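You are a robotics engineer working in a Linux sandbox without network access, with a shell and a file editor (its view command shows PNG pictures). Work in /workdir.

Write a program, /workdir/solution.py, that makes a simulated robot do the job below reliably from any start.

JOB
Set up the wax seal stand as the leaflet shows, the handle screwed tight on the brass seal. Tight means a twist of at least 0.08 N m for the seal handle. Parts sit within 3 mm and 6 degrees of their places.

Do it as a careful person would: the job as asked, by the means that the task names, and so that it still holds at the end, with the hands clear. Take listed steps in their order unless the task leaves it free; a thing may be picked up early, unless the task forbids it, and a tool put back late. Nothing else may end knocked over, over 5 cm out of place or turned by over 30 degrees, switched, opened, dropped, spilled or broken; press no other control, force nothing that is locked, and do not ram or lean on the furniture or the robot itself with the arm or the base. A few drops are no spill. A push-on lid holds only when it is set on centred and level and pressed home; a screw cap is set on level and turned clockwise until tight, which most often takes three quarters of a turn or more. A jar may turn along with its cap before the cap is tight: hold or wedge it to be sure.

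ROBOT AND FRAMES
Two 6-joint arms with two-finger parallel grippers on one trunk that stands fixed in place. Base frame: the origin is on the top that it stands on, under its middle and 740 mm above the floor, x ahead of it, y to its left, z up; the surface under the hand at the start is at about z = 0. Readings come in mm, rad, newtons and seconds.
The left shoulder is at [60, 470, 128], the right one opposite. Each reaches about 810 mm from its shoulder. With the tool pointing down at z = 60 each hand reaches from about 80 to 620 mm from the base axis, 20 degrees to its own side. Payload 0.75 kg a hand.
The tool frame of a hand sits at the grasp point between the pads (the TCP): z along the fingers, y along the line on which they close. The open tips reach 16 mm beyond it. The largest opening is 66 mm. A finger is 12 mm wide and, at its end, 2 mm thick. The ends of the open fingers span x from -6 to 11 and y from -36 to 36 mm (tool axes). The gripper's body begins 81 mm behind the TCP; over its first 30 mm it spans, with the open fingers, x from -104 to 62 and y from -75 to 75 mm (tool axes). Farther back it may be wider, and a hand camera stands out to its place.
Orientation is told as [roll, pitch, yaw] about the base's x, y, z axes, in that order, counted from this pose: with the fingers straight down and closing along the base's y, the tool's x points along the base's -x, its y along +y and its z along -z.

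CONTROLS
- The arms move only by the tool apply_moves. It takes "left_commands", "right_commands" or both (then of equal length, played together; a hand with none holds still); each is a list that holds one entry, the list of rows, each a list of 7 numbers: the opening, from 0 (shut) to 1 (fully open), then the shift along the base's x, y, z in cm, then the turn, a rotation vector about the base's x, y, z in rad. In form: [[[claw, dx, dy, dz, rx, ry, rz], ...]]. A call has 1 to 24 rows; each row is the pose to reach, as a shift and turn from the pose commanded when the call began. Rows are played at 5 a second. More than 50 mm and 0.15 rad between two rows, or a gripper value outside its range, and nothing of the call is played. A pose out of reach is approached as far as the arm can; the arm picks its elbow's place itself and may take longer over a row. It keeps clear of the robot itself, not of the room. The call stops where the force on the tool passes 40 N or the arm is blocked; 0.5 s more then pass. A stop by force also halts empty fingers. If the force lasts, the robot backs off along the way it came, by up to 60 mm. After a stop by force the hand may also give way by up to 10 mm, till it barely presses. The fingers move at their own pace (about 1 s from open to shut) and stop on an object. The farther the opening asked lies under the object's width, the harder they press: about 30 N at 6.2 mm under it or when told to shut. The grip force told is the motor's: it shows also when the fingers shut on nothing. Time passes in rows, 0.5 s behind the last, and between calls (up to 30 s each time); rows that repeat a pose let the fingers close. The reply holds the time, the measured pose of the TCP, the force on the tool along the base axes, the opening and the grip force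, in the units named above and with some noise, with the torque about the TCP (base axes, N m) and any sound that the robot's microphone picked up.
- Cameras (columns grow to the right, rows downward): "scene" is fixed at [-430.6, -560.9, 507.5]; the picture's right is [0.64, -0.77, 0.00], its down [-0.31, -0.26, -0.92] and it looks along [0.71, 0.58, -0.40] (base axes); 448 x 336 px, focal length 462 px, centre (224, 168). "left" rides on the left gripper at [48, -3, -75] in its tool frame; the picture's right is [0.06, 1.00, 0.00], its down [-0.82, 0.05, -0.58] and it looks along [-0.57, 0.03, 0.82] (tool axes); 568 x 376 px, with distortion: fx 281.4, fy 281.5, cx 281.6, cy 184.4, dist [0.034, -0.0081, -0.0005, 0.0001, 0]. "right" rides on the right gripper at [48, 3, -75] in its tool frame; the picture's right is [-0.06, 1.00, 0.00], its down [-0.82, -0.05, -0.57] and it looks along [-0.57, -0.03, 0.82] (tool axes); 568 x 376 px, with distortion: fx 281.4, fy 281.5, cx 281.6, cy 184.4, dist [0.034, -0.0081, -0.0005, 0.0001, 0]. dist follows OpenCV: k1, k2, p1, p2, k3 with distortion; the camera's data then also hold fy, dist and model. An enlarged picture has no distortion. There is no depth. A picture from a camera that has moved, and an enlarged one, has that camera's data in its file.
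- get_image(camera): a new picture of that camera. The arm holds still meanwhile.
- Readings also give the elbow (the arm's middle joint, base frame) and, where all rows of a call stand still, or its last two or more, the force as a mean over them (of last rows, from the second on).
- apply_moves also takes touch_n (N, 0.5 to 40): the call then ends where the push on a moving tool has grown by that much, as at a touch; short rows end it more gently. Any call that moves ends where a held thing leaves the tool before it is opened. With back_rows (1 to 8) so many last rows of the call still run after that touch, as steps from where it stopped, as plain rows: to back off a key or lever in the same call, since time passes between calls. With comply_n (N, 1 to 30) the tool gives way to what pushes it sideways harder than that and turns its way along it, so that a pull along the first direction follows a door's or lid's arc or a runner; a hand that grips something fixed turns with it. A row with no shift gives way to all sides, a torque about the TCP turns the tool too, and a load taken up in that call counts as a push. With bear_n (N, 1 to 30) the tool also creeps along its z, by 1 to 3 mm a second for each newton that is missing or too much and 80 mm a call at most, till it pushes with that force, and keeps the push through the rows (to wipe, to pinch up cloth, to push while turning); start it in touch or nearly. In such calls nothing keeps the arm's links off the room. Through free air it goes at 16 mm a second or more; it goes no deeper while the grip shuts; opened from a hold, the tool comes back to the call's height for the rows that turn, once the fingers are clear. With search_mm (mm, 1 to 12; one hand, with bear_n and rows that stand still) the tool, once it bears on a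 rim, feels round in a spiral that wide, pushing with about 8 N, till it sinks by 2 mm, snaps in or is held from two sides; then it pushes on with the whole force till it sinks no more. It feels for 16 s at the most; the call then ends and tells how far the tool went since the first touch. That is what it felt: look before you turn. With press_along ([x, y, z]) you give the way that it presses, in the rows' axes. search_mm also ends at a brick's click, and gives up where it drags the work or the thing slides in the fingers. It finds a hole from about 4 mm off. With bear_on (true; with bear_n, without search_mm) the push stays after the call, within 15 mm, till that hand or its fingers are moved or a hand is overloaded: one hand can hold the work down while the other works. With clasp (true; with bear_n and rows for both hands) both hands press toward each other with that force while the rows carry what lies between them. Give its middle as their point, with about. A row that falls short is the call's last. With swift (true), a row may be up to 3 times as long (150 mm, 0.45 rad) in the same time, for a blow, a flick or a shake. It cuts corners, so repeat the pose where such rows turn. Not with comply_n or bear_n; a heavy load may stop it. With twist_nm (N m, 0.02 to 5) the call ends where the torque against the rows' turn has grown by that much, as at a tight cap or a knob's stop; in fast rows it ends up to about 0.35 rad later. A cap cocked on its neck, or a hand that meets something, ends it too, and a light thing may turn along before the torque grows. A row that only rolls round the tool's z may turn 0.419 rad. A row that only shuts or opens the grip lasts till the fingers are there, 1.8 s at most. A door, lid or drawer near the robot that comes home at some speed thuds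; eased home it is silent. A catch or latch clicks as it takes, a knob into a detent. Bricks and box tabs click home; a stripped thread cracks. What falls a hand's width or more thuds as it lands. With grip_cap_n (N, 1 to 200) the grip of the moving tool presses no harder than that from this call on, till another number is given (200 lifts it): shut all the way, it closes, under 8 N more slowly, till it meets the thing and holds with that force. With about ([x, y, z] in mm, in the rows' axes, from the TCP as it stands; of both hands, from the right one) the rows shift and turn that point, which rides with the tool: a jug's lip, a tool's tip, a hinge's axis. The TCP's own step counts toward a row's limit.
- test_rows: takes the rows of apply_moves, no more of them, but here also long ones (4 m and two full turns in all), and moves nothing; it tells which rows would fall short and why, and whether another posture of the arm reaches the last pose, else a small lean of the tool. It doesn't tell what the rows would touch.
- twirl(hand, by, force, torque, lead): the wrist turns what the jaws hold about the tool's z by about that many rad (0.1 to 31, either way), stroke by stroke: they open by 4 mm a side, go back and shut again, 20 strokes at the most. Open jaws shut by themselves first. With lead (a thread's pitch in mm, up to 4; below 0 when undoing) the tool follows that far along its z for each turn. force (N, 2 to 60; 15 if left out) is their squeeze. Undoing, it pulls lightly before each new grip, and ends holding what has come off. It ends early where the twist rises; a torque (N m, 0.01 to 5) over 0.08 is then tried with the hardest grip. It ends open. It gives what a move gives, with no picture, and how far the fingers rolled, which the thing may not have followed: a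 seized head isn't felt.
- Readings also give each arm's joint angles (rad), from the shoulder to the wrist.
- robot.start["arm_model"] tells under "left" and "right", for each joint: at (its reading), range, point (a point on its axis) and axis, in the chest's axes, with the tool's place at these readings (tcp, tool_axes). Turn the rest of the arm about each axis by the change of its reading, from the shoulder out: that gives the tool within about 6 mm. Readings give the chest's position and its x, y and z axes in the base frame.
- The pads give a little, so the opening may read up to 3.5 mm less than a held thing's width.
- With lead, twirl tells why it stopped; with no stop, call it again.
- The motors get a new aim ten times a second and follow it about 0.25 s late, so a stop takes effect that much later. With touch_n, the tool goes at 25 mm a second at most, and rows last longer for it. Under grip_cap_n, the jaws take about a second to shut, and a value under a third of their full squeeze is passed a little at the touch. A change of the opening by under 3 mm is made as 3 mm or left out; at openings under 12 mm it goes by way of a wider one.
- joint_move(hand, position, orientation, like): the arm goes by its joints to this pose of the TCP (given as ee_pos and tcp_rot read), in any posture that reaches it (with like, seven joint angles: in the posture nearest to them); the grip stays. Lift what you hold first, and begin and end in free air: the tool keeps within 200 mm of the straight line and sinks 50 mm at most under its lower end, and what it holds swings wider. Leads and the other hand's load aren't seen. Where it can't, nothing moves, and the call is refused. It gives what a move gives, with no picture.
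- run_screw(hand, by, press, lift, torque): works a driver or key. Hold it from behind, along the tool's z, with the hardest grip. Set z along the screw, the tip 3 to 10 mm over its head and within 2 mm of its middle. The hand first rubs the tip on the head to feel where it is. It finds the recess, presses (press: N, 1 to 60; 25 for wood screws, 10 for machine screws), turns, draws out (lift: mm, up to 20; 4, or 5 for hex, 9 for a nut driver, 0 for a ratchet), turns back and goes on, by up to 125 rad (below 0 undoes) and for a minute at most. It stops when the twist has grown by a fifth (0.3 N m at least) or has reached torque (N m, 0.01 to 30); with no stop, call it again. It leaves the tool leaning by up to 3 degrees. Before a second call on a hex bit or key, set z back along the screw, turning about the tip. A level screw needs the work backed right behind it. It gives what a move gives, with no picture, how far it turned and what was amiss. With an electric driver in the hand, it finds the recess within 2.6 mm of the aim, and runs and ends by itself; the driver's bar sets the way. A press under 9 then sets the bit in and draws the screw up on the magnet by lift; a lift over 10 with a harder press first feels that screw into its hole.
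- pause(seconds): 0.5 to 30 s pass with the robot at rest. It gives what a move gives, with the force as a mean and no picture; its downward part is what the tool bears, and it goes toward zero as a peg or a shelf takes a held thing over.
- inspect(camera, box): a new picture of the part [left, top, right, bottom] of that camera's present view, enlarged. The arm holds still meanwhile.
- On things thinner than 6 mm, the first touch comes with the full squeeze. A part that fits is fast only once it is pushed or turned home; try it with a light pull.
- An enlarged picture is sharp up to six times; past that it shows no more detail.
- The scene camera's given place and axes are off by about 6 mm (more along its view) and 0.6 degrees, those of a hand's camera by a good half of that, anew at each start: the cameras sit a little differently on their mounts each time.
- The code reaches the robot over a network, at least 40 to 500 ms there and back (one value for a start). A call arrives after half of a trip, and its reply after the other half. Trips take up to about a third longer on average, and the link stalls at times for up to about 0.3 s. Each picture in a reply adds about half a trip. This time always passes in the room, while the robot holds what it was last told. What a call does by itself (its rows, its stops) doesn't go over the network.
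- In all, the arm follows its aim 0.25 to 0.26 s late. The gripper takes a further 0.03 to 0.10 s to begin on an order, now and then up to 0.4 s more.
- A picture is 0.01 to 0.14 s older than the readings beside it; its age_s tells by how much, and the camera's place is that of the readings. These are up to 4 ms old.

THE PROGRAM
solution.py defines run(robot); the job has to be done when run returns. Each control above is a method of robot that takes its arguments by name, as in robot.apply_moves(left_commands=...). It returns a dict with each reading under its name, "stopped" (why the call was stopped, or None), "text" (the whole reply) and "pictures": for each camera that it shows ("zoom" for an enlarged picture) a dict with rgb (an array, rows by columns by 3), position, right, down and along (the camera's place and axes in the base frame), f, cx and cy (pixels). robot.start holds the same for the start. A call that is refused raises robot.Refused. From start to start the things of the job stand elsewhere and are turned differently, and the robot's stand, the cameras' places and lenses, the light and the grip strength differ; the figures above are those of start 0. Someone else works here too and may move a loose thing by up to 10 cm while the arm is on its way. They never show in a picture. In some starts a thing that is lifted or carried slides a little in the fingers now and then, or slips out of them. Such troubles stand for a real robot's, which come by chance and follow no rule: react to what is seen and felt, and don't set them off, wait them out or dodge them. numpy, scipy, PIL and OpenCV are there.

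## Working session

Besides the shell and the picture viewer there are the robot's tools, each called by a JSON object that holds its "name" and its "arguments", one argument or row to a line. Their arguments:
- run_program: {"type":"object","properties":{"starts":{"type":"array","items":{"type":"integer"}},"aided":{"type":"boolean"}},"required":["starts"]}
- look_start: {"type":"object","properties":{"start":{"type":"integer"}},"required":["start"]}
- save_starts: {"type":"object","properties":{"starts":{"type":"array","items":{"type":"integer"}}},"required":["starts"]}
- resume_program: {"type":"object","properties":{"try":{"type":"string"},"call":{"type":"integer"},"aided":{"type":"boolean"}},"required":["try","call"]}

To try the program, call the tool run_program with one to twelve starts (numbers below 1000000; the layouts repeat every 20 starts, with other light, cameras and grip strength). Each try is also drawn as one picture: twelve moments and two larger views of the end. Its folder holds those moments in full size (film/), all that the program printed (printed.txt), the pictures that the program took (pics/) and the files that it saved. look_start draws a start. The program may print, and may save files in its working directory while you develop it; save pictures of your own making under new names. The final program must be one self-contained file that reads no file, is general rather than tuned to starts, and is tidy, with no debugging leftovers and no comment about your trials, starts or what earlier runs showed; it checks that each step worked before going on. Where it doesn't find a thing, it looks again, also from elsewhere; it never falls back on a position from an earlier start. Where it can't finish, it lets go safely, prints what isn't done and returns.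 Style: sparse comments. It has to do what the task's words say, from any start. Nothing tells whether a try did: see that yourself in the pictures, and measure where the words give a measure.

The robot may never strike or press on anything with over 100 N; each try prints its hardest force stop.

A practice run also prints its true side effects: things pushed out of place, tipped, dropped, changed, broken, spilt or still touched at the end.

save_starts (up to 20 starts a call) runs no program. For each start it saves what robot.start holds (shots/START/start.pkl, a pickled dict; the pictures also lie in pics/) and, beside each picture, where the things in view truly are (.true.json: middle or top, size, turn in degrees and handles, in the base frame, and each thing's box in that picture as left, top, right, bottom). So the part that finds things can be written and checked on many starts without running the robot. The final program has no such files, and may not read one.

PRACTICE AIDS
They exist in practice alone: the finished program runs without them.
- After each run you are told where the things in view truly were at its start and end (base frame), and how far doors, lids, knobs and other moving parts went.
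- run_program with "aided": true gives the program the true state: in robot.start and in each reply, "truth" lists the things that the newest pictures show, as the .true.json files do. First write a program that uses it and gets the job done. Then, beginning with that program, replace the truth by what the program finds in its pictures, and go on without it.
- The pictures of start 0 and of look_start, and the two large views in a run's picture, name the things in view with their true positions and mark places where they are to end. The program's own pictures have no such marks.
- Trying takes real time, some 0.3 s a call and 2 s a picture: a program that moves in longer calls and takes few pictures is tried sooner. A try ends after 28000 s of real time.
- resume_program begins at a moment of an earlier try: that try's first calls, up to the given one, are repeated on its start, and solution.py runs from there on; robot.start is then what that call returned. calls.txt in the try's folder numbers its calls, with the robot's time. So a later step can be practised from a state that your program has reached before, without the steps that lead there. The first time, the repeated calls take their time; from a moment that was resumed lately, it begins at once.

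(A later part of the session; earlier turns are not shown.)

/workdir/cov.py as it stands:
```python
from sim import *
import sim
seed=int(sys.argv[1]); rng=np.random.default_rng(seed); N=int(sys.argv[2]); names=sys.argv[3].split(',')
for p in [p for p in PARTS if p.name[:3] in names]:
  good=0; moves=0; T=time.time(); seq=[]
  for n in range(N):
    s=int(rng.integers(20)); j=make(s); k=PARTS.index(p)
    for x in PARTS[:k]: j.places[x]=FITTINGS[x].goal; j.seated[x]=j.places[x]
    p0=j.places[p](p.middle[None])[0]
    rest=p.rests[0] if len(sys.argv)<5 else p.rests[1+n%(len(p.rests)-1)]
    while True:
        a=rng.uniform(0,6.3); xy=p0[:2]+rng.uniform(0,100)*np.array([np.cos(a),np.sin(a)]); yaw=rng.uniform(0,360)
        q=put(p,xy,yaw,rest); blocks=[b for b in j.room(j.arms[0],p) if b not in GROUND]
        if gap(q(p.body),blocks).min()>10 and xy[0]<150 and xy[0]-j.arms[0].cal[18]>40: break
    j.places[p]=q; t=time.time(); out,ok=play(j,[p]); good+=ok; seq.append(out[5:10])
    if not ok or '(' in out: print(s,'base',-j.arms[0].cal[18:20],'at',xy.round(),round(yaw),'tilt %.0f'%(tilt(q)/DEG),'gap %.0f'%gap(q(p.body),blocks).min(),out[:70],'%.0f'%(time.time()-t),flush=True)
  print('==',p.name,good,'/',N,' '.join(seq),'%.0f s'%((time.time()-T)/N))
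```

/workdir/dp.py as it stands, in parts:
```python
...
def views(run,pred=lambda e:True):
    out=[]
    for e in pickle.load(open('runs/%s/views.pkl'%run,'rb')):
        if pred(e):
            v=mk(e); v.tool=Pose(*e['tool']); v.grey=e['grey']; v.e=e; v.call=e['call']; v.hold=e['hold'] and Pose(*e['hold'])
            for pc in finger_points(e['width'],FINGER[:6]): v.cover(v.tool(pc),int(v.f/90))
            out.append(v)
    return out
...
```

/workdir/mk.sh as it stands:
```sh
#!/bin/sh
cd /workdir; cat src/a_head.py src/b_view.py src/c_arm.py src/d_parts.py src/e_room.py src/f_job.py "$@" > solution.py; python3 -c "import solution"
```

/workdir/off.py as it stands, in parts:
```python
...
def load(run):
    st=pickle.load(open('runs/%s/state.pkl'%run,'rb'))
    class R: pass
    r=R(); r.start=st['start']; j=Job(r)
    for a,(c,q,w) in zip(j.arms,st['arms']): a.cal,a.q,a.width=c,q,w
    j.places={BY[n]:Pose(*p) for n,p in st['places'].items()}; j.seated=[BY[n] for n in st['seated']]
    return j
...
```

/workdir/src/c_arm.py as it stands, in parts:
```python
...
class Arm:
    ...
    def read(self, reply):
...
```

```bash
cd /workdir && sed -i 's/FITTINGS\[x\]\.goal;/FITTINGS[x].goals[0];/' cov.py && (python3 sim.py 0 1 2 3 4 5 6 7 8 9 > /tmp/s1.txt 2>&1 & python3 sim.py 10 11 12 13 14 15 16 17 18 19 > /tmp/s2.txt 2>&1; wait; cat /tmp/s1.txt /tmp/s2.txt)
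```

```text
0  tea:R sto:R spo:L sea:R han:rR 10
1  tea:L sto:L spo:L sea:R han:rR 10
2  tea:L sto:R spo:L sea:R han:rR 10
3  tea:L sto:R spo:L sea:R han:rR 11
4  tea:L sto:R spo:L sea:R han:rR 11
5  tea:L sto:R spo:L sea:R han:rR 10
6  tea:L sto:L spo:L sea:L han:rR 12
7  tea:L sto:L spo:L sea:R han:rR 11
8  tea:L sto:L spo:L sea:R han:rR 11
9  tea:L sto:R spo:L sea:R han:rR 12
10  tea:L sto:R spo:L sea:R han:rR 12
11  tea:R sto:R spo:L sea:L han:rR 11
12  tea:L sto:R spo:L sea:R han:rR 10
13  tea:L sto:R spo:L sea:R han:rR 10
14  tea:L sto:R spo:L sea:R han:rR 11
15  tea:R sto:L spo:L sea:R han:rR 11
16  tea:L sto:R spo:L sea:R han:rR 11
17  tea:L sto:R spo:L sea:R han:lR 13
18  tea:L sto:R spo:L sea:R han:rR 9
19  tea:L sto:R spo:L sea:R han:rrR 17
```

```bash
cd /workdir && ./mk.sh src/z_log.py && cp solution.py old/sol_c6a.py && (nohup sh -c 'python3 cov.py 1 12 sto,spo,sea,han t; python3 cov.py 2 20 tea,sto,spo,sea,han' > /tmp/cov1.txt 2>&1 &)
```

```text
(no output)
```

{"name": "run_program", "arguments": {
  "starts": [60,67,68,72,75,77,61,62,63,64,65,79]
}}

```text
start 60: the program ran to its end; ended at 720 s after 514 calls; force stops 0; side effects: none; picture: runs/027_start60/film.png
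truly, at the start (base frame, mm): tea light middle [281.0, -31.0, 15.0], turned 124.0 degrees; wax stove middle [317.0, -195.0, 35.0], turned -108.0 degrees; melting spoon middle [261.0, 191.0, 11.0], turned 158.0 degrees; brass seal middle [103.0, -192.0, 21.0], turned 160.0 degrees; seal handle middle [158.0, -219.0, 20.0], turned 135.0 degrees; marble stand middle [195.0, -75.0, 47.0], turned -90.0 degrees; wax seal board middle [215.0, -75.0, 10.0], turned -90.0 degrees; wax seal stand leaflet middle [481.0, -130.0, 133.0], turned -92.0 degrees; jute twine middle [530.0, -505.0, 37.0], turned 90.0 degrees
truly, at the end (base frame, mm): tea light middle [195.0, -75.0, 30.0], turned 125.0 degrees; wax stove middle [195.0, -75.0, 50.0], turned -90.0 degrees; melting spoon middle [195.0, -31.0, 80.0], turned -89.0 degrees; brass seal middle [195.0, -143.0, 36.0], turned 88.0 degrees; seal handle middle [195.0, -143.0, 75.0], turned -2.0 degrees; envelope pack middle [520.0, 415.0, 10.0], turned -83.0 degrees; wax seal stand leaflet middle [481.0, -130.0, 133.0], turned -92.0 degrees; marble stand middle [195.0, -75.0, 47.0], turned -90.0 degrees; wax seal board middle [215.0, -75.0, 10.0], turned -90.0 degrees

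start 67: the program ran to its end; ended at 583 s after 430 calls; force stops 0; side effects: none; picture: runs/027_start67/film.png
truly, at the start (base frame, mm): tea light middle [265.0, 135.0, 15.0], turned 14.0 degrees; wax stove middle [310.0, 57.0, 35.0], turned 27.0 degrees; melting spoon middle [106.0, 125.0, 15.0], turned -86.0 degrees; brass seal middle [124.0, -55.0, 21.0], turned 166.0 degrees; seal handle middle [105.0, -250.0, 19.0], turned 7.0 degrees; wax seal stand leaflet middle [505.0, 73.0, 133.0], turned -91.0 degrees; marble stand middle [195.0, -25.0, 47.0], turned -90.0 degrees; wax seal board middle [215.0, -25.0, 10.0], turned -90.0 degrees; envelope pack middle [520.0, 465.0, 10.0], turned -83.0 degrees; jute twine middle [530.0, -455.0, 37.0], turned 90.0 degrees
truly, at the end (base frame, mm): tea light middle [195.0, -25.0, 30.0], turned 19.0 degrees; wax stove middle [196.0, -26.0, 50.0], turned 0.0 degrees; melting spoon middle [196.0, 18.0, 80.0], turned -90.0 degrees; brass seal middle [195.0, -93.0, 36.0], turned 88.0 degrees; seal handle middle [195.0, -93.0, 75.0], turned 177.0 degrees; jute twine middle [530.0, -455.0, 37.0], turned 90.0 degrees; envelope pack middle [520.0, 465.0, 10.0], turned -83.0 degrees; wax seal stand leaflet middle [505.0, 73.0, 133.0], turned -91.0 degrees; marble stand middle [195.0, -25.0, 47.0], turned -90.0 degrees

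start 68: the program ran to its end; ended at 646 s after 434 calls; force stops 0; side effects: none; picture: runs/027_start68/film.png
truly, at the start (base frame, mm): tea light middle [211.0, 230.0, 15.0], turned -34.0 degrees; wax stove middle [295.0, 29.0, 35.0], turned -71.0 degrees; melting spoon middle [121.0, 265.0, 14.0], turned -84.0 degrees; brass seal middle [124.0, -45.0, 21.0], turned 139.0 degrees; seal handle middle [130.0, -195.0, 20.0], turned -64.0 degrees; marble stand middle [195.0, 25.0, 47.0], turned -90.0 degrees; wax seal board middle [215.0, 25.0, 10.0], turned -90.0 degrees; wax seal stand leaflet middle [481.0, 107.0, 133.0], turned -82.0 degrees; envelope pack middle [520.0, 515.0, 10.0], turned -83.0 degrees
truly, at the end (base frame, mm): tea light middle [195.0, 25.0, 30.0], turned -36.0 degrees; wax stove middle [195.0, 25.0, 50.0], turned -90.0 degrees; melting spoon middle [196.0, 69.0, 80.0], turned -90.0 degrees; brass seal middle [195.0, -43.0, 36.0], turned 178.0 degrees; seal handle middle [195.0, -43.0, 75.0], turned 16.0 degrees; jute twine middle [530.0, -405.0, 37.0], turned 90.0 degrees; envelope pack middle [520.0, 515.0, 10.0], turned -83.0 degrees; wax seal stand leaflet middle [481.0, 107.0, 133.0], turned -82.0 degrees; marble stand middle [195.0, 25.0, 47.0], turned -90.0 degrees; wax seal board middle [215.0, 25.0, 10.0], turned -90.0 degrees

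start 72: the program ran to its end; ended at 716 s after 468 calls; force stops 0; side effects: none; picture: runs/027_start72/film.png
truly, at the start (base frame, mm): tea light middle [345.0, 136.0, 15.0], turned 127.0 degrees; wax stove middle [336.0, -160.0, 35.0], turned 177.0 degrees; melting spoon middle [194.0, 218.0, 13.0], turned -85.0 degrees; brass seal middle [170.0, -23.0, 21.0], turned 79.0 degrees; seal handle middle [161.0, -227.0, 20.0], turned -109.0 degrees; wax seal stand leaflet middle [525.0, -35.0, 133.0], turned -85.0 degrees; marble stand middle [245.0, -25.0, 47.0], turned -90.0 degrees; wax seal board middle [265.0, -25.0, 10.0], turned -90.0 degrees; jute twine middle [580.0, -455.0, 37.0], turned 90.0 degrees
truly, at the end (base frame, mm): tea light middle [245.0, -25.0, 30.0], turned 97.0 degrees; wax stove middle [245.0, -25.0, 50.0], turned 180.0 degrees; melting spoon middle [245.0, 19.0, 80.0], turned -90.0 degrees; brass seal middle [245.0, -93.0, 36.0], turned -2.0 degrees; seal handle middle [245.0, -93.0, 75.0], turned 110.0 degrees; jute twine middle [580.0, -455.0, 37.0], turned 90.0 degrees; marble stand middle [245.0, -25.0, 47.0], turned -90.0 degrees; wax seal board middle [265.0, -25.0, 10.0], turned -90.0 degrees; wax seal stand leaflet middle [525.0, -35.0, 133.0], turned -85.0 degrees

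start 75: the program ran to its end; ended at 993 s after 716 calls; force stops 0; side effects: none; picture: runs/027_start75/film.png
truly, at the start (base frame, mm): tea light middle [297.0, -58.0, 15.0], turned -164.0 degrees; wax stove middle [314.0, 100.0, 35.0], turned 67.0 degrees; melting spoon middle [159.0, 222.0, 15.0], turned -18.0 degrees; brass seal middle [214.0, -249.0, 16.0], turned -68.0 degrees; seal handle middle [131.0, -179.0, 20.0], turned 111.0 degrees; wax seal stand leaflet middle [514.0, 16.0, 133.0], turned -90.0 degrees; marble stand middle [195.0, 25.0, 47.0], turned -90.0 degrees; wax seal board middle [215.0, 25.0, 10.0], turned -90.0 degrees; jute twine middle [530.0, -405.0, 37.0], turned 90.0 degrees
truly, at the end (base frame, mm): tea light middle [195.0, 25.0, 30.0], turned -164.0 degrees; wax stove middle [195.0, 25.0, 50.0], turned 91.0 degrees; melting spoon middle [195.0, 69.0, 80.0], turned -90.0 degrees; brass seal middle [195.0, -43.0, 36.0], turned 88.0 degrees; seal handle middle [195.0, -43.0, 75.0], turned 140.0 degrees; jute twine middle [530.0, -405.0, 37.0], turned 90.0 degrees; marble stand middle [195.0, 25.0, 47.0], turned -90.0 degrees; wax seal stand leaflet middle [514.0, 16.0, 133.0], turned -90.0 degrees

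start 77: the program ran to its end; ended at 781 s after 490 calls; force stops 0; side effects: none; picture: runs/027_start77/film.png
truly, at the start (base frame, mm): tea light middle [338.0, 5.0, 14.0], turned 94.0 degrees; wax stove middle [294.0, -75.0, 35.0], turned -167.0 degrees; melting spoon middle [86.0, 197.0, 12.0], turned -17.0 degrees; brass seal middle [175.0, -152.0, 21.0], turned -17.0 degrees; seal handle middle [124.0, -187.0, 20.0], turned -61.0 degrees; wax seal stand leaflet middle [492.0, -61.0, 133.0], turned -89.0 degrees; marble stand middle [195.0, -25.0, 47.0], turned -90.0 degrees; wax seal board middle [215.0, -25.0, 10.0], turned -90.0 degrees; jute twine middle [530.0, -455.0, 37.0], turned 90.0 degrees
truly, at the end (base frame, mm): tea light middle [195.0, -25.0, 30.0], turned 99.0 degrees; wax stove middle [195.0, -25.0, 50.0], turned 180.0 degrees; melting spoon middle [196.0, 19.0, 80.0], turned -91.0 degrees; brass seal middle [195.0, -93.0, 36.0], turned -2.0 degrees; seal handle middle [195.0, -93.0, 75.0], turned 168.0 degrees; jute twine middle [530.0, -455.0, 37.0], turned 90.0 degrees; wax seal stand leaflet middle [492.0, -61.0, 133.0], turned -89.0 degrees; marble stand middle [195.0, -25.0, 47.0], turned -90.0 degrees

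start 61: the program ran to its end; ended at 880 s after 505 calls; force stops 0; side effects: none; picture: runs/027_start61/film.png
truly, at the start (base frame, mm): tea light middle [334.0, 185.0, 15.0], turned -46.0 degrees; wax stove middle [357.0, 35.0, 35.0], turned -45.0 degrees; melting spoon middle [170.0, 222.0, 14.0], turned 7.0 degrees; brass seal middle [132.0, -231.0, 17.0], turned -123.0 degrees; seal handle middle [226.0, -133.0, 20.0], turned -179.0 degrees; wax seal stand leaflet middle [526.0, -28.0, 133.0], turned -89.0 degrees; marble stand middle [245.0, 25.0, 47.0], turned -90.0 degrees; wax seal board middle [265.0, 25.0, 10.0], turned -90.0 degrees; jute twine middle [580.0, -405.0, 37.0], turned 90.0 degrees
truly, at the end (base frame, mm): tea light middle [245.0, 25.0, 30.0], turned -50.0 degrees; wax stove middle [245.0, 25.0, 50.0], turned -90.0 degrees; melting spoon middle [245.0, 69.0, 80.0], turned -90.0 degrees; brass seal middle [245.0, -43.0, 36.0], turned 178.0 degrees; seal handle middle [245.0, -43.0, 75.0], turned 105.0 degrees; jute twine middle [580.0, -405.0, 37.0], turned 90.0 degrees; envelope pack middle [570.0, 515.0, 10.0], turned -83.0 degrees; marble stand middle [245.0, 25.0, 47.0], turned -90.0 degrees; wax seal board middle [265.0, 25.0, 10.0], turned -90.0 degrees; wax seal stand leaflet middle [526.0, -28.0, 133.0], turned -89.0 degrees

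start 62: the program ran to its end; ended at 644 s after 489 calls; force stops 0; side effects: none; picture: runs/027_start62/film.png
truly, at the start (base frame, mm): tea light middle [306.0, 90.0, 15.0], turned 148.0 degrees; wax stove middle [301.0, -110.0, 35.0], turned 121.0 degrees; melting spoon middle [155.0, 246.0, 15.0], turned 25.0 degrees; brass seal middle [107.0, -220.0, 21.0], turned 28.0 degrees; seal handle middle [276.0, -206.0, 20.0], turned 94.0 degrees; wax seal stand leaflet middle [484.0, 8.0, 133.0], turned -94.0 degrees; marble stand middle [195.0, 25.0, 47.0], turned -90.0 degrees; wax seal board middle [215.0, 25.0, 10.0], turned -90.0 degrees; jute twine middle [530.0, -405.0, 37.0], turned 90.0 degrees
truly, at the end (base frame, mm): tea light middle [195.0, 25.0, 30.0], turned 143.0 degrees; wax stove middle [195.0, 24.0, 50.0], turned 180.0 degrees; melting spoon middle [195.0, 68.0, 80.0], turned -90.0 degrees; brass seal middle [195.0, -43.0, 36.0], turned -2.0 degrees; seal handle middle [195.0, -43.0, 75.0], turned 97.0 degrees; jute twine middle [530.0, -405.0, 37.0], turned 90.0 degrees; envelope pack middle [520.0, 515.0, 10.0], turned -83.0 degrees; marble stand middle [195.0, 25.0, 47.0], turned -90.0 degrees; wax seal stand leaflet middle [484.0, 8.0, 133.0], turned -94.0 degrees; wax seal board middle [215.0, 25.0, 10.0], turned -90.0 degrees

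start 63: the program ran to its end; ended at 713 s after 554 calls; force stops 0; side effects: none; picture: runs/027_start63/film.png
truly, at the start (base frame, mm): tea light middle [290.0, 8.0, 15.0], turned -75.0 degrees; wax stove middle [281.0, -138.0, 35.0], turned 162.0 degrees; melting spoon middle [241.0, 254.0, 15.0], turned 14.0 degrees; brass seal middle [125.0, -185.0, 21.0], turned -173.0 degrees; seal handle middle [300.0, -233.0, 17.0], turned -90.0 degrees; wax seal stand leaflet middle [480.0, 91.0, 133.0], turned -86.0 degrees; marble stand middle [195.0, 25.0, 47.0], turned -90.0 degrees; wax seal board middle [215.0, 25.0, 10.0], turned -90.0 degrees; jute twine middle [530.0, -405.0, 37.0], turned 90.0 degrees
truly, at the end (base frame, mm): tea light middle [194.0, 25.0, 30.0], turned -69.0 degrees; wax stove middle [195.0, 25.0, 50.0], turned 180.0 degrees; melting spoon middle [195.0, 69.0, 80.0], turned -89.0 degrees; brass seal middle [195.0, -43.0, 36.0], turned 178.0 degrees; seal handle middle [195.0, -43.0, 75.0], turned -137.0 degrees; jute twine middle [530.0, -405.0, 37.0], turned 90.0 degrees; envelope pack middle [520.0, 515.0, 10.0], turned -83.0 degrees; wax seal stand leaflet middle [480.0, 91.0, 133.0], turned -86.0 degrees; marble stand middle [195.0, 25.0, 47.0], turned -90.0 degrees

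start 64: the program ran to its end; ended at 821 s after 482 calls; force stops 0; side effects: none; picture: runs/027_start64/film.png
truly, at the start (base frame, mm): tea light middle [256.0, 159.0, 15.0], turned -71.0 degrees; wax stove middle [357.0, -197.0, 35.0], turned 124.0 degrees; melting spoon middle [140.0, 169.0, 12.0], turned -74.0 degrees; seal handle middle [161.0, -193.0, 19.0], turned -178.0 degrees; marble stand middle [245.0, -25.0, 47.0], turned -90.0 degrees; wax seal board middle [265.0, -25.0, 10.0], turned -90.0 degrees; wax seal stand leaflet middle [524.0, 43.0, 133.0], turned -87.0 degrees; jute twine middle [580.0, -455.0, 37.0], turned 90.0 degrees
truly, at the end (base frame, mm): tea light middle [245.0, -25.0, 30.0], turned -70.0 degrees; wax stove middle [245.0, -26.0, 50.0], turned 180.0 degrees; melting spoon middle [245.0, 18.0, 80.0], turned -90.0 degrees; brass seal middle [244.0, -93.0, 36.0], turned 88.0 degrees; seal handle middle [244.0, -93.0, 75.0], turned 164.0 degrees; jute twine middle [580.0, -455.0, 37.0], turned 90.0 degrees; wax seal stand leaflet middle [524.0, 43.0, 133.0], turned -87.0 degrees; marble stand middle [245.0, -25.0, 47.0], turned -90.0 degrees; wax seal board middle [265.0, -25.0, 10.0], turned -90.0 degrees

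start 65: the program ran to its end; ended at 743 s after 537 calls; force stops 0; side effects: none; picture: runs/027_start65/film.png
truly, at the start (base frame, mm): tea light middle [327.0, 71.0, 15.0], turned 165.0 degrees; wax stove middle [359.0, -58.0, 35.0], turned 161.0 degrees; melting spoon middle [198.0, 142.0, 15.0], turned 180.0 degrees; brass seal middle [232.0, -211.0, 21.0], turned -25.0 degrees; seal handle middle [285.0, -343.0, 17.0], turned -84.0 degrees; marble stand middle [245.0, -75.0, 47.0], turned -90.0 degrees; wax seal stand leaflet middle [541.0, -165.0, 133.0], turned -97.0 degrees; wax seal board middle [265.0, -75.0, 10.0], turned -90.0 degrees; jute twine middle [580.0, -505.0, 37.0], turned 90.0 degrees
truly, at the end (base frame, mm): tea light middle [244.0, -75.0, 30.0], turned 162.0 degrees; wax stove middle [245.0, -75.0, 50.0], turned 180.0 degrees; melting spoon middle [244.0, -32.0, 80.0], turned -89.0 degrees; brass seal middle [245.0, -143.0, 36.0], turned -2.0 degrees; seal handle middle [245.0, -143.0, 75.0], turned 9.0 degrees; jute twine middle [580.0, -505.0, 37.0], turned 90.0 degrees; wax seal stand leaflet middle [541.0, -165.0, 133.0], turned -97.0 degrees; marble stand middle [245.0, -75.0, 47.0], turned -90.0 degrees; wax seal board middle [265.0, -75.0, 10.0], turned -90.0 degrees

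start 79: the program ran to its end; ended at 876 s after 522 calls; force stops 0; side effects: none; picture: runs/027_start79/film.png
truly, at the start (base frame, mm): tea light middle [374.0, 1.0, 15.0], turned 173.0 degrees; wax stove middle [272.0, -212.0, 35.0], turned -146.0 degrees; melting spoon middle [215.0, 223.0, 15.0], turned 165.0 degrees; brass seal middle [147.0, -163.0, 21.0], turned 148.0 degrees; seal handle middle [366.0, -271.0, 20.0], turned -166.0 degrees; marble stand middle [245.0, -25.0, 47.0], turned -90.0 degrees; wax seal board middle [265.0, -25.0, 10.0], turned -90.0 degrees; wax seal stand leaflet middle [553.0, -113.0, 133.0], turned -91.0 degrees
truly, at the end (base frame, mm): tea light middle [245.0, -25.0, 30.0], turned 163.0 degrees; wax stove middle [245.0, -24.0, 50.0], turned -90.0 degrees; melting spoon middle [245.0, 19.0, 80.0], turned -90.0 degrees; brass seal middle [245.0, -92.0, 36.0], turned 178.0 degrees; seal handle middle [245.0, -92.0, 75.0], turned 22.0 degrees; jute twine middle [580.0, -455.0, 37.0], turned 90.0 degrees; wax seal stand leaflet middle [553.0, -113.0, 133.0], turned -91.0 degrees; marble stand middle [245.0, -24.0, 47.0], turned -90.0 degrees; wax seal board middle [265.0, -25.0, 10.0], turned -90.0 degrees
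```

```bash
cd /workdir; cat tr.sh; ./tr.sh 027; for d in runs/027_*; do echo $d; cat $d/printed.txt | tail -2; grep -a "bears_twist -> True" $d/log.txt | tail -1; done; cat /tmp/cov1.txt
```

```text
#!/bin/sh
for d in runs/$1_*; do echo "== $d: $(grep -E 'TROUBLE|CALL|in_place -> False|search [a-z]+( light)? $' $d/log.txt | grep -vE 'move TROUBLE|joint_move|pause|twist_nm' | sed 's/  */ /g; s/CALL apply_moves {} stopped in row [0-9]* //' | cut -c1-${2:-75} | head -${3:-8} | tr '\n' '|')"; done
== runs/027_start60:  276 (right hand): the held thing left the tool; the commanded pose is now | 276 set_down TROUBLE a move was stopped: stopped in row 9 (right hand): th| 290 search handle |
== runs/027_start61: 
== runs/027_start62: 
== runs/027_start63: 
== runs/027_start64: 
== runs/027_start65:  175 (left hand): the held thing left the tool; the commanded pose is now t| 175 seat TROUBLE a move was stopped: stopped in row 5 (left hand): the hel| 183 search spoon | 241 (right hand): the held thing left the tool; the commanded pose is now | 241 seat TROUBLE a move was stopped: stopped in row 4 (right hand): the he| 249 search seal |
== runs/027_start67: 
== runs/027_start68: 
== runs/027_start72: 
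== runs/027_start75:  291 seat TROUBLE the stove did not go in|
== runs/027_start77: 
== runs/027_start79:  78 in_place -> False tea light miss [ 2.15 1.25 4.51 6.78 -12.73 0.15]|
runs/027_start60
 493   bears_twist -> True least 0.189 twist 0.25 q5 0.65
runs/027_start61
 484   bears_twist -> True least 0.185 twist 0.20 q5 0.65
runs/027_start62
 468   bears_twist -> True least 0.189 twist 0.28 q5 0.93
runs/027_start63
 533   bears_twist -> True least 0.181 twist 0.19 q5 0.54
runs/027_start64
 461   bears_twist -> True least 0.170 twist 0.20 q5 0.64
runs/027_start65
 516   bears_twist -> True least 0.171 twist 0.24 q5 0.64
runs/027_start67
 409   bears_twist -> True least 0.193 twist 0.29 q5 0.72
runs/027_start68
 412   bears_twist -> True least 0.192 twist 0.28 q5 0.64
runs/027_start72
 447   bears_twist -> True least 0.176 twist 0.24 q5 0.65
runs/027_start75
 695   bears_twist -> True least 0.178 twist 0.26 q5 0.74
runs/027_start77
 467   bears_twist -> True least 0.212 twist 0.33 q5 0.64
runs/027_start79
 500   bears_twist -> True least 0.186 twist 0.32 q5 0.63
== stove 12 / 12 rrR R rrR L rlR lL llR lL rL rR rrR R 41 s
== spoon 12 / 12 lL lL lL lL lL lL lL lL lL lL llL lL 20 s
10 base [195.  25.] at [ 129. -269.] 279 tilt 90 gap 18  sea: LOST no way was found to take the seal 7
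== seal 11 / 12 rR rrR rrR rrR rR llR  LOST rrR rR rrR rrR rrR 17 s
== handle 12 / 12 R R R R R R R R R R R R 1 s
== tea light 20 / 20 L L L R L L R L L L L L L L R R R L L L 3 s
== stove 20 / 20 R L R L R R R R R R R R R R R R L R R R 1 s
== spoon 20 / 20 L L L L L L L L L L L L lL L L L L L L L 1 s
== seal 20 / 20 R R R R R R R R R R R R R R R R R R R R 1 s
== handle 20 / 20 rR rR rR rrR rR rrR rR rR lR rrR lR rrR rR rR rR rR rR rR rR rR 8 s
```

```bash
cd /workdir && cat lg.sh; ./lg.sh 027_start75 85 150 '' 170 | cut -c1-170 | head -120
```

```text
#!/bin/sh
# usage: lg.sh run from to [grep -v pattern]
awk -v a=${2:-0} -v b=${3:-99999} '$1+0>=a && $1+0<=b && $1 ~ /^[0-9]+$/' /workdir/runs/$1/log.txt | grep -Ev "${4:-straight|  fit |refix|grip ->|NOT FIXED}" | sed 's/  */ /g; s/\[ /[/g; s/ stand \[.*//' | cut -c1-${5:-170}
 85 follow stove 3 [119.57 75.12 7.8 ] [-0. 0. 66.6] moved [0.81 -0.19 0.05 0.01 -0. -0.18] 0.72
 85 measure -> stove [119.57 75.12 7.8 ] [-0. 0. 66.6] tilt 0 0.72
 85 take left stove 
 94 check_hold -> stove part [117.9 75.5 17.93] [0.9 0.4 66.8]
 94 seat left 
 99 check_hold -> stove part [-1.81 0.66 48.52] [0.7 0.3 90. ]
 103 check_hold -> stove part [-0.02 -0.4 38.25] [-0. -0.2 90. ]
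 108 check_hold -> stove part [-0.41 0.1 29. ] [1.3 1.2 89.8]
 123 check_hold -> stove part [-0.66 0.71 29.04] [1.2 1.8 89.6]
 127 check_hold -> stove part [-0.1 0.28 37.86] [0.1 0.2 89.9]
 133 check_hold -> stove part [0.71 0.18 29.87] [-0.4 0.1 90.2]
 148 check_hold -> stove part [0.18 -0.36 28.95] [-0.3 0.1 90.5]
```

```bash
cd /workdir && ./lg.sh 027_start75 99 135 'NOT FIXED' 170 | cut -c1-170; ./lg.sh 027_start75 135 340 'straight|  fit |refix|grip ->|NOT FIXED' 150; grep -a "check_hold -> stove" runs/027_start75/log.txt | sed 's/.*stand//' | uniq | head -30
```

```text
 99 fit stove moved [0.06 -0.08 0.15 0.1 -0.69 0.04] 0.63
 99 check_hold -> stove part [-1.81 0.66 48.52] [0.7 0.3 90. ]
 100 straight -> err [0.31 0.7 -0.27] F [0.7 -2.5 4.4] 
 101 straight -> err [-0.01 -0.31 1.03] F [0.9 -1.9 4.8] 
 103 fit stove moved [0.19 -0.08 -0.04 0.14 0.17 0.04] 0.65
 103 check_hold -> stove part [-0.02 -0.4 38.25] [-0. -0.2 90. ]
 104 straight -> err [-0.13 0.24 -0.17] F [1. -2.6 4.1] 
 105 straight -> err [-0.03 0.03 -0.34] F [0.5 -2. 3.5] 
 106 straight -> err [0.48 0.08 2.44] F [2.3 -4.1 9.4] 
 108 fit stove moved [-1.01 -0.06 -0.45 0.1 -2. 0.02] 0.67
 108 check_hold -> stove part [-0.41 0.1 29. ] [1.3 1.2 89.8]
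 109 straight -> err [-0.74 0.02 -4.26] F [0. -0.9 -7.5] 
 110 straight -> err [-0.6 0.18 -2.32] F [5.2 -18.2 -1.8] 
 111 straight -> err [0.84 0.13 0.67] F [-1.5 4.6 -4.3] 
 112 straight -> err [-0.3 0.13 0.81] F [2.2 -5.5 3.1] 
 113 straight -> err [-0.12 -0.18 1.4 ] F [0.6 -4.8 3.6] 
 114 straight -> err [0.67 0.27 0.33] F [-1. 6.6 0.4] 
 115 straight -> err [0.05 0.41 -3.61] F [-0.4 0.1 -9.3] 
 116 straight -> err [0.24 -0.03 0.7 ] F [0. -1.3 -8.3] 
 117 straight -> err [-0.01 -1.67 1.74] F [0.8 -5. 4.3] 
 118 straight -> err [-0.48 0.17 1.98] F [0. -2.8 2. ] 
 119 straight -> err [0.36 -0.09 1. ] F [0.8 -2.4 4.4] 
 120 straight -> err [0.15 0.09 -0.59] F [1.6 -1.7 4.3] 
 121 straight -> err [0.59 0.69 2.02] F [2.8 -5.9 11.9] 
 123 fit stove moved [-1.24 0.05 -1.08 -0.21 -2.14 0.03] 0.66
 123 check_hold -> stove part [-0.66 0.71 29.04] [1.2 1.8 89.6]
 124 straight -> err [-0.97 0.52 -6.81] F [0.6 1.1 -9.1] 
 125 straight -> err [0.36 0.43 0.64] F [3.9 -13.7 -2.8] 
 127 fit stove moved [0.02 0. -0.28 -0.05 -0.06 0.1 ] 0.67
 127 check_hold -> stove part [-0.1 0.28 37.86] [0.1 0.2 89.9]
 128 straight -> err [-0.72 -0.07 1.4 ] F [2.4 -4.8 2.6] 
 129 straight -> err [-0.74 0.3 0.42] F [-0.5 -4.2 4.3] 
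 130 straight -> err [-0.26 0.3 0.81] F [-1.1 -1.8 3.4] 
 131 straight -> err [0.9 -0.21 3.54] F [-1.1 -1.1 7.4] 
 133 fit stove moved [0.1 -0.06 -0.19 0.1 0.07 0.1 ] 0.68
 133 check_hold -> stove part [0.71 0.18 29.87] [-0.4 0.1 90.2]
 134 straight -> err [-0.06 0.92 -5.99] F [-0.6 0.9 -9.4] 
 135 straight -> err [-0.25 -0.49 -0.28] F [0.9 -2.4 -7.4] 
 148 check_hold -> stove part [0.18 -0.36 28.95] [-0.3 0.1 90.5]
 152 check_hold -> stove part [-0.65 0.9 35.66] [0.1 -0.2 89.6]
 158 check_hold -> stove part [0.2 0.09 28.76] [0. 0.4 90.3]
 174 check_hold -> stove part [0.85 -1.09 36.42] [-0.1 -0.1 90. ]
 181 check_hold -> stove part [-1.1 -0.64 29.64] [-0.7 -0.2 89.4]
 194 check_hold -> stove part [-0.91 0.21 29.18] [-0.6 0.4 89.9]
 198 check_hold -> stove part [-1.1 -0.19 36.31] [-0.2 0.2 89.9]
 211 check_hold -> stove part [-0.05 -0.16 28.61] [-0.4 -0.4 90.1]
 218 check_hold -> stove part [0.49 -0.03 30.6 ] [-0.3 -0.1 89.9]
 222 check_hold -> stove part [-0.52 -0.86 38.39] [-0.3 0. 89.9]
 234 check_hold -> stove part [-0.03 0.39 28.39] [0.3 0.9 90. ]
 244 check_hold -> stove part [0.67 -1.3 38.98] [-0.5 0.1 90. ]
 250 check_hold -> stove part [0.65 -1.31 29.78] [-0.3 0.1 89.7]
 259 check_hold -> stove part [0.81 -1.36 29.64] [-0.4 -0.3 89.8]
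 267 check_hold -> stove part [-0.87 0.12 29.39] [-0.2 1. 90.1]
 271 check_hold -> stove part [0.54 0.1 39.05] [-0.2 0. 90.2]
 290 check_hold -> stove part [-0.04 -1.26 29.46] [-1.1 -0.2 89.8]
 291 seat TROUBLE the stove did not go in
 291 move TROUBLE the stove did not go in
 291 empty_hands 
 293 set_down left 
 298 check_hold -> stove part [91.68 45.94 36.32] [-0.6 -0.5 89.7]
 302 let_go left
 305 review 
 314 in_place -> True tea light miss [-0.27 0.34 -0.3 -0.66 0.66 0.09]
 314 move stove
 314 reach_for stove
 314 plan -> stove left grasp [90. 42. 53.8] [127.3 127.3 0. ] lean 0 goal [0.64 0.07 23.05] [-0. -0. 90.] True
 320 find -> handle [-60.06 -167.02 19.44] [68.3 68.5 -70.5] 0.49
 321 follow stove 3 [89.64 45.99 7.63] [0.1 -0. 89.2] moved [-0.36 0.99 -0.17 0.07 0.02 -0.78] 0.73
 321 measure -> stove [89.64 45.99 7.63] [0.1 -0. 89.2] tilt 0 0.73
 321 take left stove 
 332 check_hold -> stove part [90.45 46.48 19.55] [0.4 -0.2 88.3]
 332 seat left 
 336 check_hold -> stove part [1.32 1.22 53.95] [0. -0.2 89.9]
 340 check_hold -> stove part [-0.14 -1.34 35.51] [0.2 -0.1 90.2]
 [ 0.67  0.23 -0.01] [ 0.  0. -0.]
 [0.22 0.1  0.09] [0. 0. 0.]
 [0.27 0.11 0.06] [ 0.  0. -0.]
 [0.3  0.04 0.01] [ 0.   0.  -0.1]
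 [0.28 0.   0.  ] [ 0.   0.  -0.1]
 [0.31 0.11 0.05] [ 0.   0.  -0.1]
 [0.23 0.06 0.04] [ 0.   0.  -0.1]
 [0.28 0.09 0.  ] [ 0.   0.  -0.1]
 [0.39 0.06 0.04] [ 0. -0. -0.]
 [0.3  0.06 0.09] [ 0.  -0.  -0.1]
 [ 0.29 -0.16  0.07] [ 0.  -0.  -0.1]
 [0.13 0.03 0.09] [ 0.  -0.  -0.1]
 [0.27 0.03 0.08] [ 0. -0. -0.]
 [0.38 0.17 0.02] [ 0.  -0.  -0.1]
 [ 0.29 -0.07  0.02] [ 0.  -0.  -0.1]
 [ 0.27 -0.06  0.09] [ 0.  -0.  -0.1]
 [0.29 0.16 0.09] [ 0. -0. -0.]
 [ 0.2  -0.01  0.07] [ 0.  -0.  -0.1]
 [0.34 0.08 0.17] [ 0.  -0.  -0.1]
 [ 0.32 -0.01  0.07] [ 0.  -0.  -0.1]
 [ 0.27 -0.11 -0.05] [-0.  -0.  -0.1]
 [ 0.3  -0.06  0.03] [-0.  -0.  -0.1]
 [0.43 0.15 0.04] [-0.  -0.  -0.1]
 [ 0.32 -0.14  0.04] [-0.  -0.  -0.1]
 [0.65 0.06 0.05] [-0. -0.  0.]
 [0.43 0.2  0.05] [-0. -0.  0.]
 [ 0.28 -0.23  0.07] [-0. -0. -0.]
 [ 0.16 -0.22  0.06] [ 0.  -0.  -0.1]
 [0.24 0.17 0.03] [ 0.  -0.  -0.1]
```

```bash
cd /workdir && cat > st.py <<'E'
import glob,re,sys,collections
for part in ('tea light','stove','spoon','seal','handle'):
    out=[]
    for d in sorted(sum([glob.glob('runs/%s_*'%r) for r in sys.argv[1:]],[])):
        L=open(d+'/log.txt',errors='ignore').read().splitlines(); start=None
        for l in L:
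            w=l.split()
            if len(w)<2 or not w[0].isdigit(): continue
            if w[1]=='take': cur=' '.join(w[3:])
            if w[1]=='seat' and 'TROUBLE' not in l: start=int(w[0]); side=w[2][0]
            elif start and (w[1]=='let_go' or w[1]=='seat'):
                if cur==part: out.append('%s%d%s'%(side,int(w[0])-start,'!'*(w[1]=='seat')))
                start=None
    print(part,' '.join(out))
E
python3 st.py 026 027; ./lg.sh 027_start79 55 125 'NOT FIXED' 170
```

```text
tea light l13 l43 l16 l62 r13 l181! l33 l15 l14 r15 l20 l15 r80 l60 l59 l20 l38 l35 l15 l14 l20 r25 r22 r14 r20
stove r16 l21 r50 r15 r15 r14 r44 r27 l16 r14 r14 r23 l15 r27 r77 r47 r37 l14 l15 r15 l197! l15 r28 r15
spoon l21 l1! l15 l14 l17 l15 l35 l30 l15 l16 l14 l28 l16 l14 l15 l16 l20 l1! l16 l16 l29 l24 l15 l17 l22
seal r67 l46 r15 r31 l37 r15 r14 r45 r1! r14 r14 r34 r22 r13 r14 r15 r35 r36 r57 r36 r2! r26 r14 r17 r40 r40 r14 r22
handle r14 r36 r24 r16 r35 r15 r28 r14 r16 r17 r14 r15 r15 r15 r15 r43 r15 r27 r15 r14 r20 r25 r16 r21
 55 straight -> err [1.3 -0.13 0.9 ] F [0.6 -0.8 4.1] 
 56 straight -> err [-0.36 0.51 1.41] F [0.8 2.2 6.3] 
 57 straight -> err [0.2 -0.34 -0.44] F [-0.2 1.5 5.6] 
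 58 straight -> err [0.57 0.49 0.99] F [-0.6 4. 7.9] 
 60 fit tea light moved [0.07 0.02 -0.04 0.04 0.12 0.05] 0.65
 60 check_hold -> tea light part [0.49 0.51 26.86] [0.2 -0.4 -0.5]
 60 let_go right
 61 grip -> 47 47.1
 62 straight -> err [-2.11 -0.25 -7.23] F [0.5 -0.4 -8.2] 
 63 straight -> err [0. -0.37 1.33] F [0.3 -0.5 -8.5] 
 65 fit tea light moved [-0.73 -0.21 -0.15 -0.04 -0.09 0.05] 0.37
 70 fit tea light moved [-0.73 -0.3 0.13 0.41 -0.32 0.08] 0.36
 74 fit tea light moved [-0.54 -0.26 0.69 0.09 -1.06 -0.11] 0.36
 77 refix [0.15 0.3 -0.67 -0.05 0.09 0.05] resid [-0.05 -0.32 0.16 0.09 -0.01 0.01] sd [0.33 0.3 0.18]
 78 fit tea light moved [-0.24 -0.28 0.61 0.02 -1.46 -0.06] 0.30
 78 in_place -> False tea light miss [2.15 1.25 4.51 6.78 -12.73 0.15]
 78 move tea light
 78 reach_for tea light
 78 plan -> tea light right grasp [-5.27 -2.24 47.29] [-171.6 -30.5 -21.1] lean 15 goal [0.2 0.06 22.97] [0. -0. -0.] True
 79 grip -> 66.0 66.0
 81 find -> stove [25.9 -177.23 11.91] [-7.1 9.3 122.5] 0.41
 85 find -> seal [-3.61 106.08 14.45] [-23. 24.6 89.3] 0.41
 86 follow tea light 3 [2.23 2.03 27.38] [22.3 6.3 -147.5] moved [0.08 0.78 -0.13 35.9 19.5 -142.69] 0.55
 86 measure -> tea light [2.23 2.03 27.38] [22.3 6.3 -147.5] tilt 17 0.55
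 86 plan -> tea light right grasp [-5.59 -2.72 46.74] [-167.1 -46.5 -25.3] lean 17 goal [0.2 0.06 22.97] [0. 0. -160.] True
 90 find -> stove [25.39 -176.63 11.54] [-6.1 10.6 132.1] 0.42
 95 follow tea light 3 [1.81 2.12 27.21] [20.4 6.7 -141.7] moved [-0.42 0.09 -0.17 -0.6 0.62 5.91] 0.47
 95 measure -> tea light [1.81 2.12 27.21] [20.4 6.7 -141.7] tilt 16 0.47
 95 take right tea light 
 96 grip -> 47 46.9
 97 straight -> err [-1.13 -0.38 -3.53] F [-0.3 2.1 5.7] 
 98 straight -> err [0.28 -0.4 -1.18] F [-1.5 -0.6 5.8] 
 99 straight -> err [0.04 -0.31 -0.43] F [0. -0.6 4.9] 
 100 straight -> err [0.09 -0.13 0.59] F [-1.3 0.8 5.8] 
 101 grip -> 0 36.4
 102 straight -> err [1.05 2.36 4.86] F [1. 3.8 -7.6] 
 104 fit tea light moved [-1.21 0.08 0.65 -1.64 1.33 1.42] 0.52
 104 fit tea light moved [-1.21 0.08 0.65 -1.64 1.33 1.42] 0.52
 104 fit tea light moved [-1.27 0.11 0.72 -1.85 1.24 2.79] 0.52
 104 check_hold -> tea light part [2.8 3.91 44.84] [23. 5.9 -143.4]
 104 seat right 
 107 fit tea light moved [-0.7 -0.07 -0.73 0.07 -2.35 0.02] 0.52
 107 fit tea light moved [0.56 -0.13 -2.36 0.94 -0.88 0.46] 0.64
 107 check_hold -> tea light part [1.26 0.42 50.62] [-0.9 0.7 -160.9]
 108 straight -> err [0. -1.01 -1.08] F [1.7 1.9 5. ] 
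 109 straight -> err [-0.17 -0.3 -0.08] F [1.3 2.8 5.3] 
 111 fit tea light moved [0.09 0.01 0.14 -0.04 0.38 0.01] 0.47
 111 fit tea light moved [-0.02 0.16 0.38 -1.62 -0. 0.59] 0.50
 111 fit tea light moved [0.17 0.24 -2.65 -7.43 -8.79 -7.37] 0.37
 111 check_hold -> tea light part [0.14 -0.13 36.61] [0.7 0.2 -160.1]
 112 straight -> err [0.94 0.29 1.34] F [-6.6 -15.7 -0.8] 
 113 straight -> err [0.52 -1.05 -0.99] F [1.5 3.2 5. ] 
 114 straight -> err [0.35 0.52 0.58] F [-5.9 -16. -0.9] 
 115 straight -> err [0.34 0.56 0.99] F [0. 0. 4.4] 
 116 straight -> err [-0.23 0.69 -1.38] F [0.4 1.3 -8. ] 
 117 straight -> err [-0.21 -0. 0.36] F [8.1 17.6 -1.5] 
 118 straight -> err [0.34 -1.11 -1.01] F [-2.7 -6.2 0.9] 
 119 straight -> err [-0.95 -1.03 -0.8 ] F [-6.5 -17. -0.7] 
 120 straight -> err [-0.75 0.52 -0.5 ] F [2.8 5.9 4.3] 
 121 straight -> err [0.08 -0.02 -0.2 ] F [-2.1 -2.5 -0.5] 
 122 straight -> err [0.17 -0.6 0.64] F [-2.9 -4.7 5.2] 
 124 fit tea light moved [-0.08 -0.03 0.01 -0. -0.19 0.02] 0.47
 124 fit tea light moved [-0.46 -0.04 0.36 -1.24 -1.22 0.23] 0.48
 124 fit tea light moved [-0.18 0.64 0.49 -3.93 -0.81 1.44] 0.53
 124 check_hold -> tea light part [0.27 -0.38 26.78] [-0.2 0.3 -160.1]
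 124 let_go right
 125 grip -> 47 47.2
```

```bash
cd /workdir && cat dp.py off.py t1.py; python3 - <<'E'
from dp import *
import pickle,cv2,numpy as np
ims=[]
for r in ('027_start60','027_start67','027_start72','027_start77','027_start79','027_start63'):
    vs=pickle.load(open('runs/%s/views.pkl'%r,'rb'))
    z=[v for v in vs if v['K'][0,0]>500]
    ims.append(cv2.resize(z[0]['rgb'],(426,282)))
    zz=[v for v in z if v['held']=='tea light'][-1]; k=[i for i,v in enumerate(z) if v is zz][0]
    ims.append(cv2.resize(z[k+1]['rgb'],(426,282)))
im=np.vstack([np.hstack(ims[i:i+4]) for i in (0,4,8)])
cv2.imwrite('v/tl.png',im[...,::-1])
E
```

```text
from dv import *
exec(open('src/d_parts.py').read()+open('src/e_room.py').read())
NAMES={'tea light':TEA_LIGHT,'wax stove':STOVE,'melting spoon':SPOON,'brass seal':SEAL,'seal handle':HANDLE}
def mk2(e):
    v=mk(e); tool=Pose(*e['tool'])
    for pc in finger_points(e['width'],FINGER[:6]): v.cover(tool(pc),int(4*v.f/90))
    return v
def crop(view,shape,pose,size=200,half=None):
    uv=view.project(pose(shape.points)); c=(uv.min(0)+uv.max(0))/2; h=half or np.ptp(uv,axis=0).max()*.7+8; k=size/2/h
    M=np.array([[k,0,size/2-k*c[0]],[0,k,size/2-k*c[1]]]); im=cv2.warpAffine(view.rgb[...,::-1].astype('u1'),M,(size,size),flags=cv2.INTER_CUBIC)
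    for u in view.project(pose(shape.outline(view,pose,120)[0])): cv2.circle(im,tuple((M@[*u,1]).round().astype(int)),1,(0,255,0),-1)
    return im
def views(run,pred=lambda e:True):
    out=[]
    for e in pickle.load(open('runs/%s/views.pkl'%run,'rb')):
        if pred(e):
            v=mk(e); v.tool=Pose(*e['tool']); v.grey=e['grey']; v.e=e; v.call=e['call']; v.hold=e['hold'] and Pose(*e['hold'])
            for pc in finger_points(e['width'],FINGER[:6]): v.cover(v.tool(pc),int(v.f/90))
            out.append(v)
    return out
def bgr(v):
    im=v.rgb[...,::-1].astype('u1').copy(); cv2.putText(im,str(v.call),(5,20),0,.7,(255,0,255),2); return im
def P(p): return '%s %s'%(p.p.round(1),np.degrees(rotvec(p.R)).round(0))
import sys,pickle,time,numpy as np
exec(''.join(open('src/%s.py'%n).read() for n in 'a_head b_view c_arm d_parts e_room f_job'.split()))
np.set_printoptions(suppress=True,linewidth=200,precision=2)
BY={p.name:p for p in PARTS}
def load(run):
    st=pickle.load(open('runs/%s/state.pkl'%run,'rb'))
    class R: pass
    r=R(); r.start=st['start']; j=Job(r)
    for a,(c,q,w) in zip(j.arms,st['arms']): a.cal,a.q,a.width=c,q,w
    j.places={BY[n]:Pose(*p) for n,p in st['places'].items()}; j.seated=[BY[n] for n in st['seated']]
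    return j
def why(j,arm,qs,blocks,width=66):
    balls=hand_balls(width); out=[]
    for q in qs:
        P=arm.tool(q)(balls[:,:3]); fo,ha=arm_balls(arm,q)
        d=np.array([b.distance(P)-balls[:,3] for b in blocks]); i,k=np.unravel_index(d.argmin(),d.shape)
        d2=np.array([b.distance(fo)-45 for b in blocks]); i2=d2.min(1).argmin()
        o=j.other(arm); th=np.concatenate(arm_balls(o,o.q)); el=arm.chain(q)[2][2]
        print(q,arm.tool(q).p.round(),'hand %.0f blk %s ball %s | fore %.0f %s | elbow %.0f | other %.0f'%(d.min(),blocks[i].pose.p.round(),balls[k],d2.min(),blocks[i2].pose.p.round(),55-arm.sign*(el[1]-arm.points[1,1]),norm(np.r_[fo,ha][:,None]-th).min()-100))
from dp import *
import time,re,glob
def rivals(pose):
    c=Z*9; return [pose@Pose(c,rot(t*90*DEG))@Pose(-c) for t in (0*X,X,-X,Y,-Y,2*X)]
cases=[]
for f in sorted(glob.glob('runs/026_*/log.txt')):
    run=f.split('/')[1]
    for l in open(f):
        m=re.match(r' *(\d+) +follow seal 3 \[(.*?)\] \[(.*?)\]',l)
        if m:
            c=int(m[1]); vs=views(run,lambda e:c-6<=e['call']<=c)[-3:]
            cases.append((run,c,vs,Pose(np.array(m[2].split(),float),rot(np.array(m[3].split(),float)*DEG))))
base=list(SEAL.rims)
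for name,rims in (('plain',base),('stud',base+[(ring(3,25),GOLD),(ring(4,24),GOLD)])):
    SEAL.rims=rims; print(name)
    for run,c,vs,pose in cases:
        r=[SEAL.follow(vs,g,LOOSE,(8,6,5,4,3,2,1.4,1,.7)) for g in rivals(pose)]
        print(run[-2:],c,' '.join('%.2f/%d'%(s,np.degrees(tilt(p))) for p,s in r))
```

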